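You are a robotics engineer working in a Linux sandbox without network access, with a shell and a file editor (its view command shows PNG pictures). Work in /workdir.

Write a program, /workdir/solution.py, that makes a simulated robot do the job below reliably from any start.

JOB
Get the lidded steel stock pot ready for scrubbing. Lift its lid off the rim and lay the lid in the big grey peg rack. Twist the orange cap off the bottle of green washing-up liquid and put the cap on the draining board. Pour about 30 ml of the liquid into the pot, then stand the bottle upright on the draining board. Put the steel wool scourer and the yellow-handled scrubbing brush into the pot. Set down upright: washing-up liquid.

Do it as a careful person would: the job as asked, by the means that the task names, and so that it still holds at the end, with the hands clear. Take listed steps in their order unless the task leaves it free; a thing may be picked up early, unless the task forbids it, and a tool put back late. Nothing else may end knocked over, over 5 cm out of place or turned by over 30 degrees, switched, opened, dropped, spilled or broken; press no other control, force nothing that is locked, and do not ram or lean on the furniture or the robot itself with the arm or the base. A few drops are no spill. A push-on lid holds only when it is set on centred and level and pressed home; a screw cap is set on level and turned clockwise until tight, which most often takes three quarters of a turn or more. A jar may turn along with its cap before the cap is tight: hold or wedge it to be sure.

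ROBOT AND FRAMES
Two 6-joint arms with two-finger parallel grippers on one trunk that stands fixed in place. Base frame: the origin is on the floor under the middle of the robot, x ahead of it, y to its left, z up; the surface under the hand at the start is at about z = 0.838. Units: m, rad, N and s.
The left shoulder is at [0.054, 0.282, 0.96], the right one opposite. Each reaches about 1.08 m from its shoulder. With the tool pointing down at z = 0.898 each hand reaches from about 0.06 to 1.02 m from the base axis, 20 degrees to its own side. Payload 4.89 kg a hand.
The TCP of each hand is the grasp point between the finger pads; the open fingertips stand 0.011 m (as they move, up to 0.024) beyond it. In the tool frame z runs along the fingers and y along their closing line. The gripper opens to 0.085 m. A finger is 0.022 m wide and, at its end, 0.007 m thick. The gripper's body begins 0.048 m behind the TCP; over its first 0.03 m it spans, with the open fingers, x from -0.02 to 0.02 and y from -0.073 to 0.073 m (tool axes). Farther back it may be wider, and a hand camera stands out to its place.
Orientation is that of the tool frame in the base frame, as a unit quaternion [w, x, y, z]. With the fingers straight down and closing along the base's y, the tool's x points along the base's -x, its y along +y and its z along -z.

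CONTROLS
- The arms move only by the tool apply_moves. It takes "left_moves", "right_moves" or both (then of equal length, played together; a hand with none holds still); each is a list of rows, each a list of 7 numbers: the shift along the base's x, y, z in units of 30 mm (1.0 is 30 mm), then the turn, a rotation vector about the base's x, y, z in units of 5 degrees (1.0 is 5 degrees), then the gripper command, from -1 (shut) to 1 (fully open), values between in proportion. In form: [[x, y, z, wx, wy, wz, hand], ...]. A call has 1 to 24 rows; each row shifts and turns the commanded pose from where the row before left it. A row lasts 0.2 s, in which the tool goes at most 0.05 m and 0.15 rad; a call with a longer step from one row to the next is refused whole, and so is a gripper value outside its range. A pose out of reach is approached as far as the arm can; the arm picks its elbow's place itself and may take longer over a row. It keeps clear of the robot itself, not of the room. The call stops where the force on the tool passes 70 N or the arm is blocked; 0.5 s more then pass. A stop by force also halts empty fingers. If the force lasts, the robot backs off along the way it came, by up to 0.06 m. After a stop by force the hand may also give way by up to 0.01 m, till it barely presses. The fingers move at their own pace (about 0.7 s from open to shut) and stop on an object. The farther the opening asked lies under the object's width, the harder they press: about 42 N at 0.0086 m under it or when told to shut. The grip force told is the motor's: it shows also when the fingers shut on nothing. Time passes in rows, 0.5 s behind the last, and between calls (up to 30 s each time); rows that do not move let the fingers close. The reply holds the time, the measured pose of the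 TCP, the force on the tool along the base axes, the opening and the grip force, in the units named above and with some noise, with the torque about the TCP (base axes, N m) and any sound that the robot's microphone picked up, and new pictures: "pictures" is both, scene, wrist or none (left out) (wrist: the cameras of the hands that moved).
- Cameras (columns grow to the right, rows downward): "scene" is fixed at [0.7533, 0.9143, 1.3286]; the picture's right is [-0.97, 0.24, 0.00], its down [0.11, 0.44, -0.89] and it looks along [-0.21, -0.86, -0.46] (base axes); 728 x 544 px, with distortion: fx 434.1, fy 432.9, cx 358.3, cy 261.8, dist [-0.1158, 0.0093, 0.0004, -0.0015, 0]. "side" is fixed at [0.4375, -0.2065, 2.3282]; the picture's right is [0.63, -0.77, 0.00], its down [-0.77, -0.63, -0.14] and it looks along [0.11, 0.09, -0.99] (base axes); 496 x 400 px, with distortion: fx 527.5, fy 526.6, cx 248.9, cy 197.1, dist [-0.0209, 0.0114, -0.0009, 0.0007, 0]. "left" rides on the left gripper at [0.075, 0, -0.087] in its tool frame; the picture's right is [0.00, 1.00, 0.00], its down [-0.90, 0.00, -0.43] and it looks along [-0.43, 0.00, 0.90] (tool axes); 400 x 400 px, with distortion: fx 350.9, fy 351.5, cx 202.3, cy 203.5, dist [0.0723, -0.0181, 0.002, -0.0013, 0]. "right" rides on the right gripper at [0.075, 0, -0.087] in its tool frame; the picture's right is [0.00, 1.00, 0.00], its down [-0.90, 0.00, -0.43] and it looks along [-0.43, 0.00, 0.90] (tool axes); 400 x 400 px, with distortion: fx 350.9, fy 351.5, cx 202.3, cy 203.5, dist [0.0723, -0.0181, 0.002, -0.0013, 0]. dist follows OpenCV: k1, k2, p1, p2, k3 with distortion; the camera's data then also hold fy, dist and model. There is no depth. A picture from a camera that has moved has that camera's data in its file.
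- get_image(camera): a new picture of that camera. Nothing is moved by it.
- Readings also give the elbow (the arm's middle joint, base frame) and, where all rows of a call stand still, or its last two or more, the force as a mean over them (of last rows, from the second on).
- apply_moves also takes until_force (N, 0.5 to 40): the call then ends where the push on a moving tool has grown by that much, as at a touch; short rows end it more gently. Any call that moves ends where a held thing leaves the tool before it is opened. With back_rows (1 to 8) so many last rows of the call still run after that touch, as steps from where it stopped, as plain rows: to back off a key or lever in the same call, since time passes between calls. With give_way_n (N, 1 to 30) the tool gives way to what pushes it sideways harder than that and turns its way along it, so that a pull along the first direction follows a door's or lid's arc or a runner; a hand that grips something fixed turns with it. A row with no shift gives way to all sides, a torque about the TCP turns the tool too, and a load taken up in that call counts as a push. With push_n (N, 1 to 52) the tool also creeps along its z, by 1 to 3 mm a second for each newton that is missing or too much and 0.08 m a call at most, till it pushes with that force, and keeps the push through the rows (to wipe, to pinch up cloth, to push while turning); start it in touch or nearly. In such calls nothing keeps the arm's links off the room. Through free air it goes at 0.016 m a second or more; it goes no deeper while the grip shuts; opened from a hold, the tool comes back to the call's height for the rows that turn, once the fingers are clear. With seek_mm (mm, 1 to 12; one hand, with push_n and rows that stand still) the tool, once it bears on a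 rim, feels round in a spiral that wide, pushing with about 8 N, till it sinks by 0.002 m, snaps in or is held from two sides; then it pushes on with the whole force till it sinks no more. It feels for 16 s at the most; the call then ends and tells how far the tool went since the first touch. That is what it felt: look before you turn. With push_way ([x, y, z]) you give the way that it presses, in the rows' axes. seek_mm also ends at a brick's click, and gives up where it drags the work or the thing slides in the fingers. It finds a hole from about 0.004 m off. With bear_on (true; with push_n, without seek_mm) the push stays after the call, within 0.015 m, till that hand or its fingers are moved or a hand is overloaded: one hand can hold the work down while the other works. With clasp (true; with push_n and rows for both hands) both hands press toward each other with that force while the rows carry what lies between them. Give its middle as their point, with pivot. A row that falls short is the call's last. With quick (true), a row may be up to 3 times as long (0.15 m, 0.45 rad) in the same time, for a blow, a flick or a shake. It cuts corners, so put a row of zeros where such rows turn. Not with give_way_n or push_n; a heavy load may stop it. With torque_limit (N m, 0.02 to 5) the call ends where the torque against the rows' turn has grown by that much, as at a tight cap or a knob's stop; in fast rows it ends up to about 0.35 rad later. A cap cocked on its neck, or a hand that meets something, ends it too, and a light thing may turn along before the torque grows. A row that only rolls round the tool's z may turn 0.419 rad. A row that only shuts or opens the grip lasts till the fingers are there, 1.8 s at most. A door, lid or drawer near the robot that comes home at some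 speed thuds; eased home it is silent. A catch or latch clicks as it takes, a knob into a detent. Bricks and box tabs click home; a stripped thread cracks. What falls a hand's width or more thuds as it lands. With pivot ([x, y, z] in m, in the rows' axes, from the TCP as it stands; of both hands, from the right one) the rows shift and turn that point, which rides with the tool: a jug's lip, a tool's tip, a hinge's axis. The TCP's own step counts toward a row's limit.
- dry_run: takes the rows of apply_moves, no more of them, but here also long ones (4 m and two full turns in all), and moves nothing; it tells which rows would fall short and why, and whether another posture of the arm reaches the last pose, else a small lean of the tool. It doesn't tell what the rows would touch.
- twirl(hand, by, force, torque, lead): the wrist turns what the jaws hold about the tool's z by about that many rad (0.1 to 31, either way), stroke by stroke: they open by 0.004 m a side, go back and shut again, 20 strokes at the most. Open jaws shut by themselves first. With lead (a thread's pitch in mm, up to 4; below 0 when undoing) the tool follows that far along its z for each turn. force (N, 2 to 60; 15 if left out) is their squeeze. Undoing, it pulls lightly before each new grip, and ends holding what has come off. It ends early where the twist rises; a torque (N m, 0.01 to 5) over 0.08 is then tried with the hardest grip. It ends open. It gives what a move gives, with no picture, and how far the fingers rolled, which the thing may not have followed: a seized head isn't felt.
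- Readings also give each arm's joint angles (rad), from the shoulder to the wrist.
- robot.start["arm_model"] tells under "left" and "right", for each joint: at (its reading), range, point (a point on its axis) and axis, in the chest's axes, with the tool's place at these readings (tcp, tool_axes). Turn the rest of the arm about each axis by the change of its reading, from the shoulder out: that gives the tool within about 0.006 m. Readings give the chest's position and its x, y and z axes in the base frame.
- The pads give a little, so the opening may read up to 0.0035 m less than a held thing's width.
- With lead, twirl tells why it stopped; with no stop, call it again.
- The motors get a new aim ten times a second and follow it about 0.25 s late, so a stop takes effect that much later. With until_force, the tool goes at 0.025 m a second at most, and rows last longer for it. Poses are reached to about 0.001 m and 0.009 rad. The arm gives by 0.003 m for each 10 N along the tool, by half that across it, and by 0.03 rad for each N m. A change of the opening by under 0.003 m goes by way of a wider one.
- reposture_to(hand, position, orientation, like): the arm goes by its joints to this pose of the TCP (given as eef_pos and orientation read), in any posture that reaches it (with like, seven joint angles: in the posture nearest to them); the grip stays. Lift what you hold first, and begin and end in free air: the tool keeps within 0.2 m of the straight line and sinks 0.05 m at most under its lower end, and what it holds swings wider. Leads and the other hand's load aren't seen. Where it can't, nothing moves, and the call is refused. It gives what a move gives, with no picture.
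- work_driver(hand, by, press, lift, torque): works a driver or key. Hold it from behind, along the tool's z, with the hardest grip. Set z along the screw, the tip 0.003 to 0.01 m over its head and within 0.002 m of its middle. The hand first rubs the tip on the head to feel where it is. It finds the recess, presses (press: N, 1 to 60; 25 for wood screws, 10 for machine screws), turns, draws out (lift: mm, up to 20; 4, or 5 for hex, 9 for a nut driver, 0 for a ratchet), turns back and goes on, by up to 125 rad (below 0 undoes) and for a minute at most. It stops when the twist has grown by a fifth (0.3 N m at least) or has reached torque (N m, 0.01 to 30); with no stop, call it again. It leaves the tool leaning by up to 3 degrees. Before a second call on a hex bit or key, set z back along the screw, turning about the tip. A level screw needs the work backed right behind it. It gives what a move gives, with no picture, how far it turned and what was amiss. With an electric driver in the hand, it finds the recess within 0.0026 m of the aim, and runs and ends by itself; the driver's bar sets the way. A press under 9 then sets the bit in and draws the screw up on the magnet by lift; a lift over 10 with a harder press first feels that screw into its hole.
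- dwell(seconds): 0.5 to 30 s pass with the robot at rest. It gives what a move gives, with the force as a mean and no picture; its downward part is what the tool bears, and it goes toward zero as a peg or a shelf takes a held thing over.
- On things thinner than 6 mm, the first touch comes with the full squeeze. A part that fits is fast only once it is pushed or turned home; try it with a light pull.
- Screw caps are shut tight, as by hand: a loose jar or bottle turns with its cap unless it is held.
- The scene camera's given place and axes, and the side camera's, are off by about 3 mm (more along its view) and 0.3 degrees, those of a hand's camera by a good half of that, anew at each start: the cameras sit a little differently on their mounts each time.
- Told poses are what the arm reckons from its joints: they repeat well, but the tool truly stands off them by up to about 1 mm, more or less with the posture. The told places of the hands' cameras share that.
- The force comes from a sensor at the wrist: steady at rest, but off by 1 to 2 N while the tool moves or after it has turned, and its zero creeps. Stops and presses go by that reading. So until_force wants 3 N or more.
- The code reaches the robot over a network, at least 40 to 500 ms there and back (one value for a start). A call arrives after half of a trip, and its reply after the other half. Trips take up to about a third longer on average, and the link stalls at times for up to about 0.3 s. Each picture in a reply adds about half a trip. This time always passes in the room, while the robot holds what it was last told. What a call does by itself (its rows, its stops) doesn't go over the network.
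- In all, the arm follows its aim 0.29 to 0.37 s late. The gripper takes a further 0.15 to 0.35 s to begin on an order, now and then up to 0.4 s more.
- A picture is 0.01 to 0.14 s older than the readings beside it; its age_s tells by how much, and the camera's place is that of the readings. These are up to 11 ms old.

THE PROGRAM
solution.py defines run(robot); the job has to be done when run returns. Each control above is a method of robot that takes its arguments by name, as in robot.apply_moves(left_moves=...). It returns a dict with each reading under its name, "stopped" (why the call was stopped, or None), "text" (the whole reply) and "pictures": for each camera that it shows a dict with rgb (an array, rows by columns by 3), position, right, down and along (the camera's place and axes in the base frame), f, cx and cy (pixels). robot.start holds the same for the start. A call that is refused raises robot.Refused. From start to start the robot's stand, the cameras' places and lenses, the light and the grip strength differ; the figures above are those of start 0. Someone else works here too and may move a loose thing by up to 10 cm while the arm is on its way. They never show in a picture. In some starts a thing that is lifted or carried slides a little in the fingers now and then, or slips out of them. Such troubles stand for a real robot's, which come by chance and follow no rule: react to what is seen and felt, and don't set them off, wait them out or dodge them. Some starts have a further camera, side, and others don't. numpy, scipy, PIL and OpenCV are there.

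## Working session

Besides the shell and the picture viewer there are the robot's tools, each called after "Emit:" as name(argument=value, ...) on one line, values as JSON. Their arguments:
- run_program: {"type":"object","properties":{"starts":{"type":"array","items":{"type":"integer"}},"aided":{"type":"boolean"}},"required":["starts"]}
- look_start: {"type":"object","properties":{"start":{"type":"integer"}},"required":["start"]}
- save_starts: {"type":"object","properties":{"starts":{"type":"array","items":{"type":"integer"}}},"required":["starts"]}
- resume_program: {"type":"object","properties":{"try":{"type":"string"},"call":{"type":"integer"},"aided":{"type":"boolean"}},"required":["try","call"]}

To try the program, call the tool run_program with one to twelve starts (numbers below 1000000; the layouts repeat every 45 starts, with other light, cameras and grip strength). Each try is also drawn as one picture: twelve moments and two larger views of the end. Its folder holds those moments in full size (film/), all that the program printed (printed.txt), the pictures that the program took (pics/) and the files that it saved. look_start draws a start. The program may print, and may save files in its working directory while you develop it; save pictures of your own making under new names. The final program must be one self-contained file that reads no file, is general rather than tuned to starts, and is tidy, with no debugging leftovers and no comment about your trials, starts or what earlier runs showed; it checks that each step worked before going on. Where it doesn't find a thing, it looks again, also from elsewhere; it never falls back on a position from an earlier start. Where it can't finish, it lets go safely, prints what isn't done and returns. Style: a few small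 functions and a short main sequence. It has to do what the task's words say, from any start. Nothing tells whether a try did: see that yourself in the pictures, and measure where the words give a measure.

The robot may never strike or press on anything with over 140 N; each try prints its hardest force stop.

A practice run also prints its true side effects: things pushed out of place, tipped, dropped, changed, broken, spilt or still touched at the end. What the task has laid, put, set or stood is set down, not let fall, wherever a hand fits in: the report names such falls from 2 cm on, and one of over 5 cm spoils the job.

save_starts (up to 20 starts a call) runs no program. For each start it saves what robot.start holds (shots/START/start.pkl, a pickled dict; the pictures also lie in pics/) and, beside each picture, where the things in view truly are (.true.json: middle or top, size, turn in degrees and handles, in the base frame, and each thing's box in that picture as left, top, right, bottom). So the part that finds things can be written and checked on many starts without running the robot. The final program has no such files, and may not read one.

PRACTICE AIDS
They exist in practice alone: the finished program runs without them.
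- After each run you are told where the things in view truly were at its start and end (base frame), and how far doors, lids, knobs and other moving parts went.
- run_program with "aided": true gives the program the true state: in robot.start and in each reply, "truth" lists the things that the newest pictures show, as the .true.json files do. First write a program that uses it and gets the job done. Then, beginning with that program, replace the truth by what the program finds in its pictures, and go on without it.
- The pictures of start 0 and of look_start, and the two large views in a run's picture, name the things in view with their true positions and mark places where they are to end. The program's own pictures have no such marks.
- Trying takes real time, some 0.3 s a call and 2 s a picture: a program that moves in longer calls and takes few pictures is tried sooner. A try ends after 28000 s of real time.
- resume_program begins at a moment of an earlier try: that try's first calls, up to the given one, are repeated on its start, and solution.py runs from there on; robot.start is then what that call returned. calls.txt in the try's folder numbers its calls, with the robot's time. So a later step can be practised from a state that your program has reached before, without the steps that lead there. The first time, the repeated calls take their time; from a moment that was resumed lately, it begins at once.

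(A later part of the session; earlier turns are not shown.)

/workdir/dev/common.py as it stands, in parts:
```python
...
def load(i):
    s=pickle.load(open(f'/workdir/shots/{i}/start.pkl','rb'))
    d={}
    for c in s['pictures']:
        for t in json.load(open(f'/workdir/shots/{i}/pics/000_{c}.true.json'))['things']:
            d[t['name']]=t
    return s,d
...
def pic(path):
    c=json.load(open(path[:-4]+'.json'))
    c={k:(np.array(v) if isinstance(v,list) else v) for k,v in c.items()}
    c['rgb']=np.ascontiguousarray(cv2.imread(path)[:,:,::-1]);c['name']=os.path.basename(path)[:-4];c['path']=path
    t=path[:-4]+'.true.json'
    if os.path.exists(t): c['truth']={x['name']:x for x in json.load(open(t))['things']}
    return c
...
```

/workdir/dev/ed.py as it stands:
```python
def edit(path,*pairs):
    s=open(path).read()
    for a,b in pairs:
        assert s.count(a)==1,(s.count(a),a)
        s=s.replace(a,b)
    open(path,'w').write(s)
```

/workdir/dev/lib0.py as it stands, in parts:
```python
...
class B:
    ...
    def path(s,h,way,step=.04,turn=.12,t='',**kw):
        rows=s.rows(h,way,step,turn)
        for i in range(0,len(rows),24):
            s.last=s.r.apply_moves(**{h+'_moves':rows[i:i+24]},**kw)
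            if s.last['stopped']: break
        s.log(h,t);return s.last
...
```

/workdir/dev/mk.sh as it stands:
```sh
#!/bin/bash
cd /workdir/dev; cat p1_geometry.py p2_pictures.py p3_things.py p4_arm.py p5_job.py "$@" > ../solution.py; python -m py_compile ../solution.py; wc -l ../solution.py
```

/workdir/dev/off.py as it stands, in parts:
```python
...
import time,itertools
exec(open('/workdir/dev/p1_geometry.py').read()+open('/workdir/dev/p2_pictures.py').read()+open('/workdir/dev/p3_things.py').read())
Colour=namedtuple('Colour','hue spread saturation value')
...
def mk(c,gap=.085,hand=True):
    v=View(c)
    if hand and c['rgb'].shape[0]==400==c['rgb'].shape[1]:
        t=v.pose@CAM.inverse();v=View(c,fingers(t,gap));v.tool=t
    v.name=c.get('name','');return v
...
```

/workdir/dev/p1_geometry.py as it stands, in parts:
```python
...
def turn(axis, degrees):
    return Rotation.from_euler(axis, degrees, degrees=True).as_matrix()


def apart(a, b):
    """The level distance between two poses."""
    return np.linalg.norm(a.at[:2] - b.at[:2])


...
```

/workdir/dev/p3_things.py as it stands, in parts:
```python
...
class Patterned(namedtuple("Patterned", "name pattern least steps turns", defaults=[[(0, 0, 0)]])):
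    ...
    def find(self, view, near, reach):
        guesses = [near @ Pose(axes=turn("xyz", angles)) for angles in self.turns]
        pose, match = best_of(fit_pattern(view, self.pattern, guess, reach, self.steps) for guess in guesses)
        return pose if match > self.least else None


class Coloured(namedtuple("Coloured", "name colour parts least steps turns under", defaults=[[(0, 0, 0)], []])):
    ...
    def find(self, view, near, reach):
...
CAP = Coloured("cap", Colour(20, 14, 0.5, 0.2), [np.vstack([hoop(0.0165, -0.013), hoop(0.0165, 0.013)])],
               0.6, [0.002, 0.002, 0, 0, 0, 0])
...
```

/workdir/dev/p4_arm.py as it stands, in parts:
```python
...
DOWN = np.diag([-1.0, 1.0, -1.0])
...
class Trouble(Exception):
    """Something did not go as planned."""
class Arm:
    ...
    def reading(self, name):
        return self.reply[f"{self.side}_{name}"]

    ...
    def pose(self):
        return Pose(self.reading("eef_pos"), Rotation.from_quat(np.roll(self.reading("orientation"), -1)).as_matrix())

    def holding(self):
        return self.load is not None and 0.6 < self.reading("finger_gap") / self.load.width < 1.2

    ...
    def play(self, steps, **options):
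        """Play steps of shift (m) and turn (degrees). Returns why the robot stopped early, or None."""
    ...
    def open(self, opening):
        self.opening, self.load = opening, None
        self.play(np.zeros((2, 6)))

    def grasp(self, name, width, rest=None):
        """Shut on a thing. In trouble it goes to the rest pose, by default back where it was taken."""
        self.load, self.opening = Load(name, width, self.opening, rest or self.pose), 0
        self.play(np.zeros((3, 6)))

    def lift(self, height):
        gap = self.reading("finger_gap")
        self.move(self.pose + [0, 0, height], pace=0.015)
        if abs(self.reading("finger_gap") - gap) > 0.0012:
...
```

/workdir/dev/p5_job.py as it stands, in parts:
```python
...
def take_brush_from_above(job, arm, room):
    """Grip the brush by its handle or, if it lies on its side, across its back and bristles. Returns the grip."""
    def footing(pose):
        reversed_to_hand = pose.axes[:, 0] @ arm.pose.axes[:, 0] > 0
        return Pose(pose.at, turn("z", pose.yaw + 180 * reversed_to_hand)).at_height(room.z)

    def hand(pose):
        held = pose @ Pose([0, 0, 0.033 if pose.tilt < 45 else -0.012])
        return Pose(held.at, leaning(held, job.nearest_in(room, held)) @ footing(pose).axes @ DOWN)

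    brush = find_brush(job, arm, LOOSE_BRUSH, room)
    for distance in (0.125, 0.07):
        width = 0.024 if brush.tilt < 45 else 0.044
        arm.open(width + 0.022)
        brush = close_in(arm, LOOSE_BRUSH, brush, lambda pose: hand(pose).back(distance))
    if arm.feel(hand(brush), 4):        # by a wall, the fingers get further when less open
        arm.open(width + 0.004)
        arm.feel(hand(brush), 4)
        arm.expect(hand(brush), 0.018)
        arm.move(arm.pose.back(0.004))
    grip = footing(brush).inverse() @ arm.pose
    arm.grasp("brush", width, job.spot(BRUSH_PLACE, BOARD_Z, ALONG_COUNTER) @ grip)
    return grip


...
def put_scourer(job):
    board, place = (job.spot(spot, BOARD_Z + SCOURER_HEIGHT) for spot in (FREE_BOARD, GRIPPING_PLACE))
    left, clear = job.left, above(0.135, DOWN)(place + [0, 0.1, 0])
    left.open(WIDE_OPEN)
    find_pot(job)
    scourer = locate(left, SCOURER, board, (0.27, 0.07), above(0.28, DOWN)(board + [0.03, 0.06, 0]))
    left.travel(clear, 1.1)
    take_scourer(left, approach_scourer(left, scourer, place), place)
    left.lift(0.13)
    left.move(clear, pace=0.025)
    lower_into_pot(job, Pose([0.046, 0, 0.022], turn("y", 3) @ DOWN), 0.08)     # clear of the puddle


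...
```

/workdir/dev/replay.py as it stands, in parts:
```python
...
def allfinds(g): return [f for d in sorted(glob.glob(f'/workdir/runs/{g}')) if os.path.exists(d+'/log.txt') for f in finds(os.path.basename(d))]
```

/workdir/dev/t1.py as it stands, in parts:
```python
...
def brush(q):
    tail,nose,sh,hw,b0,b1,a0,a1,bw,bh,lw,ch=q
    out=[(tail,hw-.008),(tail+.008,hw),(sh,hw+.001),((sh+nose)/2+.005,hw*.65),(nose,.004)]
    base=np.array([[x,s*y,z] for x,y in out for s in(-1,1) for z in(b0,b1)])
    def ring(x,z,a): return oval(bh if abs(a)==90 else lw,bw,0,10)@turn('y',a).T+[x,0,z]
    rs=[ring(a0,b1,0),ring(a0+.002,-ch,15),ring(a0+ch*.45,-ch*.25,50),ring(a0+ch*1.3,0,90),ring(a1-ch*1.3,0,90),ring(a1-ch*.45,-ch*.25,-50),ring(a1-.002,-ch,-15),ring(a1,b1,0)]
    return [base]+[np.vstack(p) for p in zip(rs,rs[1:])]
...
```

View /tmp/sheet.png

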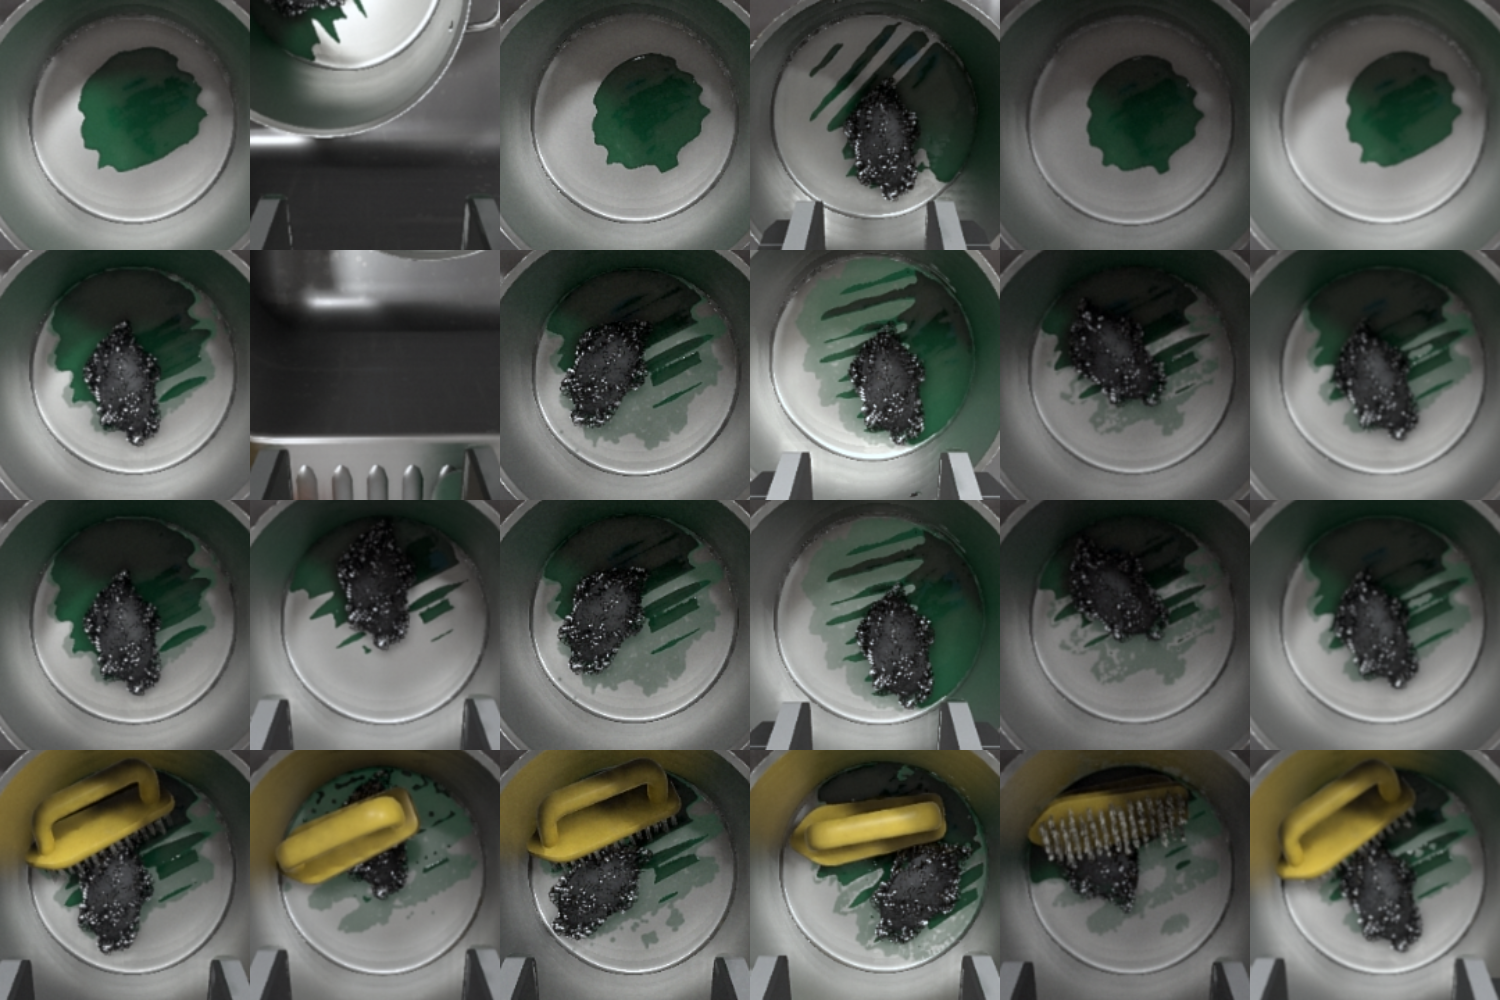

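```bash
cd /workdir/dev; cat > /tmp/e.py <<'E'
import sys;sys.path.insert(0,'/workdir/dev')
from ed import edit
edit('/workdir/dev/p4_arm.py',
("""0.6 < self.reading("finger_gap") / self.load.width < 1.2""","""self.reading("finger_gap") > 0.6 * self.load.width"""),
("""        self.play(np.zeros((3, 6)))
""","""        self.play(np.zeros((3, 6)))
        if self.reading("finger_gap") > 1.2 * width:
            self.open(self.load.opening)
            raise Trouble(f"the {name} was caught askew")
"""))
edit('/workdir/dev/p5_job.py',
("0.033 if pose.tilt < 45","0.04 if pose.tilt < 45"),
("width = 0.024 if brush.tilt < 45 else 0.044","width = 0.026 if brush.tilt < 45 else 0.044"),
("turn(\"y\", 3) @ DOWN), 0.08)     # clear of the puddle","turn(\"y\", 3) @ DOWN), 0.08)     # uphill of the puddle"))
E
python /tmp/e.py; ./lh 027_start1 'TROUBLE the brush is not in' 60 | grep -v ' mv \|dwell'; grep -h -A3 'FIND brush ok.* 0.871 ] .*tilt \(88\|105\)' ../runs/02[67]*/log.txt | grep 'gap 0.0[2345]' | cut -c1-100
```

```text
[173 397.2] TROUBLE the brush is not in the fingers
[174 399.1]   TRUE brush [0.429, 0.128, 0.888] -90.0 16
[177 404.0]   TRUE brush [0.434, 0.129, 0.885] -89.0 9
[178 409.6]   TRUE brush [0.438, 0.129, 0.882] -88.0 0
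[180 414.9] --- <lambda>
[183 418.6] FIND brush MISS -1.00 [0.6074 0.4174 0.583 ] yaw -0.2 tilt 4.2
[183 418.6] --- recover_brush
[187 426.1] FIND brush MISS -1.00 [0.5881 0.335  0.579 ] yaw 0.0 tilt 0.0
[191 431.5] FIND brush MISS -1.00 [0.5881 0.335  0.579 ] yaw 0.0 tilt 0.0
[195 437.0] FIND brush MISS -1.00 [0.5881 0.335  0.579 ] yaw 0.0 tilt 0.0
[199 442.5] FIND brush MISS -1.00 [0.5881 0.335  0.579 ] yaw 0.0 tilt 0.0
[199 442.5] TROUBLE the brush is not to be seen
[204 457.2] --- put_brush
[207 460.8] FIND open pot ok 0.83 [0.5971 0.4133 0.7486] yaw -0.3 tilt 3.5
[211 470.9] FIND brush ok 0.93 [0.4367 0.1402 0.871 ] yaw -87.0 tilt 0.0
[214 476.3] FIND brush ok 0.93 [0.4372 0.1405 0.871 ] yaw -88.0 tilt 0.0
[217 481.7] FIND brush ok 0.92 [0.437  0.1402 0.871 ] yaw -88.4 tilt 0.0
[220 496.7]   TRUE brush [0.438, 0.128, 1.002] -88.0 0
[221 496.7] FIND pot's rim ok 0.58 [0.5995 0.4121 0.7486] yaw -0.3 tilt 3.5
[222 500.9]   TRUE brush [0.554, 0.377, 1.005] -67.0 6
[223 503.9]   TRUE brush [0.563, 0.384, 0.822] -67.0 6
[226 459.5] mv l [0.4296, 0.0441, 0.8737] F [0.1, 0.6, -0.1] gap 0.0358  
[195 384.3] mv l [0.4286, 0.086, 0.874] F [0.1, -0.2, -0.4] gap 0.036  
[217 515.8] mv l [0.433, 0.0401, 0.874] F [0.0, 0.6, 2.1] gap 0.036  
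```

```bash
cd /workdir/dev; for r in ../runs/02[567]_*; do echo $(basename $r) $(grep -A6 -- '--- <lambda>' $r/log.txt | grep 'FIND \(scourer\|brush\)' | awk '{print $4,$5,$6}' | uniq | tr '\n' ';'); done; cat > t35.py <<'E'
from replay import *
import off
_fs=off.fit_shape;last=[]
def fs(*a): r=_fs(*a);last.append(r);return r
off.fit_shape=fs
out=[]
for f in allfinds('01[2345]_*'):
    if f['name']=='cap' and f['ok']:
        v=mk(pic(f['file']),f['gap']);p=CAP.find(v,f['pose']+[.01,.01,0],.1)
        out.append((f['m'],last[-1][1] if p else 0,apart(p,f['pose'])*1e3 if p else 99))
o=np.array(out);print(len(o),o.min(0),o.mean(0),o.max(0))
E
python t35.py
```

```text
025_start12 scourer ok 0.71;brush MISS -1.00;
025_start14 scourer ok 0.77;brush MISS -1.00;
025_start3 scourer ok 0.73;brush MISS -1.00;brush ok 0.64;
025_start4 scourer ok 0.75;brush MISS -1.00;
025_start5 scourer ok 0.76;brush ok 0.73;
025_start8 scourer MISS 0.18;scourer ok 0.76;brush MISS -1.00;
026_start12 scourer MISS 0.16;scourer ok 0.75;brush MISS -1.00;brush ok 0.78;
026_start14 scourer ok 0.77;brush MISS -1.00;brush ok 0.94;
026_start3 scourer ok 0.72;brush MISS -1.00;
026_start4 scourer ok 0.76;brush MISS -1.00;brush ok 0.82;
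026_start8 scourer ok 0.75;brush MISS -1.00;brush ok 0.74;
027_start0 scourer ok 0.68;brush ok 0.77;
027_start1 brush MISS -1.00;brush ok 0.92;
027_start10 brush ok 0.66;
027_start2 brush ok 0.80;
027_start3 scourer ok 0.75;brush MISS -1.00;brush ok 0.73;
027_start303 scourer ok 0.71;brush ok 0.81;
027_start4 scourer ok 0.68;brush MISS -1.00;
117 [0.65   0.65   0.0058] [0.9442 0.9445 0.1321] [0.97   0.975  0.6498]
```

```bash
cd /workdir/dev; ./mk.sh; awk 'length>120{print FILENAME": "FNR": "length}' ../solution.py; python - <<'E'
import re,ast
s=open('/workdir/solution.py').read();t=ast.parse(s)
names=[n.name for n in ast.walk(t) if isinstance(n,(ast.FunctionDef,ast.ClassDef))]+[x.id for n in t.body if isinstance(n,ast.Assign) for g in n.targets for x in ast.walk(g) if isinstance(x,ast.Name)]
print([n for n in names if len(re.findall(r'\b'+n+r'\b',s))<2])
print(sorted(((n.end_lineno-n.lineno+1,n.name) for n in ast.walk(t) if isinstance(n,ast.FunctionDef)),reverse=True)[:8])
E
python -m pyflakes ../solution.py 2>&1 | head; sed -n '/^def find_brush/,/^def stand_brush/p;/a brush that has slipped/,$p' ../solution.py
```

```text
908 ../solution.py
['run', '__matmul__', '__add__']
[(23, 'take_brush_from_above'), (20, 'fetch_brush'), (19, 'lay_lid'), (16, 'find'), (14, 'slide_pot'), (14, 'remove_cap'), (13, 'pour'), (12, 'stand_brush')]
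python3.13: No module named pyflakes
def find_brush(job, arm, thing, room):
    lookout = job.spot(room.middle, max(room.z, BOARD_Z) + 0.19, ALONG_COUNTER @ DOWN)
    return locate(arm, thing, job.spot(room.middle, room.z + BACK_HEIGHT), room.extent + 0.15, lookout)


def take_brush_from_side(arm, brush, rest):
    """Grip the handle of the brush that stands on its bristles. Returns the grip."""
    for distance in (0.125, 0.055):
        brush = close_in(arm, BRUSH, brush, lambda pose: (pose @ SIDE_GRIP).back(distance))
    arm.reach(brush @ SIDE_GRIP, 4)
    arm.grasp("brush", 0.024, rest @ SIDE_GRIP)
    return SIDE_GRIP


def take_brush_from_above(job, arm, room):
    """Grip the brush by its handle or, if it lies on its side, across its back and bristles. Returns the grip."""
    def footing(pose):
        reversed_to_hand = pose.axes[:, 0] @ arm.pose.axes[:, 0] > 0
        return Pose(pose.at, turn("z", pose.yaw + 180 * reversed_to_hand)).at_height(room.z)

    def hand(pose):
        held = pose @ Pose([0, 0, 0.04 if pose.tilt < 45 else -0.012])
        return Pose(held.at, leaning(held, job.nearest_in(room, held)) @ footing(pose).axes @ DOWN)

    brush = find_brush(job, arm, LOOSE_BRUSH, room)
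    for distance in (0.125, 0.07):
        width = 0.026 if brush.tilt < 45 else 0.044
        arm.open(width + 0.022)
        brush = close_in(arm, LOOSE_BRUSH, brush, lambda pose: hand(pose).back(distance))
    if arm.feel(hand(brush), 4):        # by a wall, the fingers get further when less open
        arm.open(width + 0.004)
        arm.feel(hand(brush), 4)
        arm.expect(hand(brush), 0.018)
        arm.move(arm.pose.back(0.004))
    grip = footing(brush).inverse() @ arm.pose
    arm.grasp("brush", width, job.spot(BRUSH_PLACE, BOARD_Z, ALONG_COUNTER) @ grip)
    return grip


def stand_brush(arm, place):
# ---------------------------------------------------------------- a brush that has slipped into the sink

RIM_GRIP = Pose(axes=turn("z", -40)) @ Pose([0, -0.118, -0.006], DOWN)


def slide_pot(job, goal):
    """Grip the pot's rim and ease the pot over the sink's floor. Returns whether it is then seen at the goal."""
    find_pot(job)
    left, grip = job.left, Pose(job.pot.place(RIM_GRIP.at), RIM_GRIP.axes)
    left.open(0.035)
    left.move(grip.back(0.07))
    left.reach(grip)
    left.open(0)
    for shift in ([0, 0, 0.018], [*(goal.at - job.pot.at)[:2], 0], [0, 0, -0.016]):
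        left.feel(left.pose + shift, 25)
    job.pot += left.pose.at - grip.at
    left.release(0.035)
    find_pot(job)
    return apart(job.pot, goal) < 0.025


def fish_out_brush(job):
    left = job.left
    take_brush_from_above(job, left, SINK_ROOM)
    left.reach(left.pose.back(0.1), 15)
    left.put_down(left.load.rest, 1.0)
    left.release()
    return find_brush(job, left, ANY_BRUSH, BOARD_ROOM)


def recover_brush(job):
    """If the brush lies beside the pot, bring it back to the board; the pot makes way meanwhile."""
    find_brush(job, job.left, ANY_BRUSH, SINK_ROOM)
    job.pot_place = job.pot_place or job.pot
    if persist(job, slide_pot, job.spot(POT_ASIDE, POT_RIM_Z)):
        persist(job, fish_out_brush)
    if not persist(job, slide_pot, job.pot_place):
        print("Not done: slide the pot back to its place")


# ---------------------------------------------------------------- the job

Step = namedtuple("Step", "name do is_done remedy", defaults=[None])
STEPS = [
    Step("find the rack", find_rack, lambda job: job.rack is not None),
    Step("lay the lid in the rack", lay_lid, lid_is_in_rack),
    Step("twist the cap off and put it on the draining board", remove_cap, cap_is_on_board),
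    Step("pour the liquid and stand the bottle on the draining board", pour, dose_is_poured),
    Step("bring the brush within reach", fetch_brush, brush_is_fetched, recover_brush),
    Step("put the scourer into the pot", put_scourer, lambda job: is_in_pot(job, WET_SCOURER)),
    Step("put the brush into the pot", put_brush, lambda job: is_in_pot(job, ANY_BRUSH), recover_brush),
]


def attempt(job, action, *details):
    """The action's result; in trouble, None, after both hands have let go and moved clear."""
    with tolerating(job.robot):
        return action(job, *details)
    for arm in (job.right, job.left):
        with tolerating(job.robot):
            arm.withdraw()
    return None


def persist(job, action, *details):
    return any(attempt(job, action, *details) for _ in range(3))


def achieve(job, step):
    """Try a step a few times, until it is seen to have worked."""
    for _ in range(6):
        attempt(job, step.do)
        if attempt(job, step.is_done):
            return True
        if step.remedy:
            attempt(job, step.remedy)
    return False


def run(robot):
    job = Job(robot)
    for index, step in enumerate(STEPS):
        if not achieve(job, step):
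            print("Not done:", "; ".join(rest.name for rest in STEPS[index:]))
            return
    print("The pot is ready for scrubbing.")
```

```bash
cd /workdir/dev; mkdir -p v3; cp p[1-5]_*.py v3/; cp ../solution.py solution_v3.py
```

```text
(no output)
```

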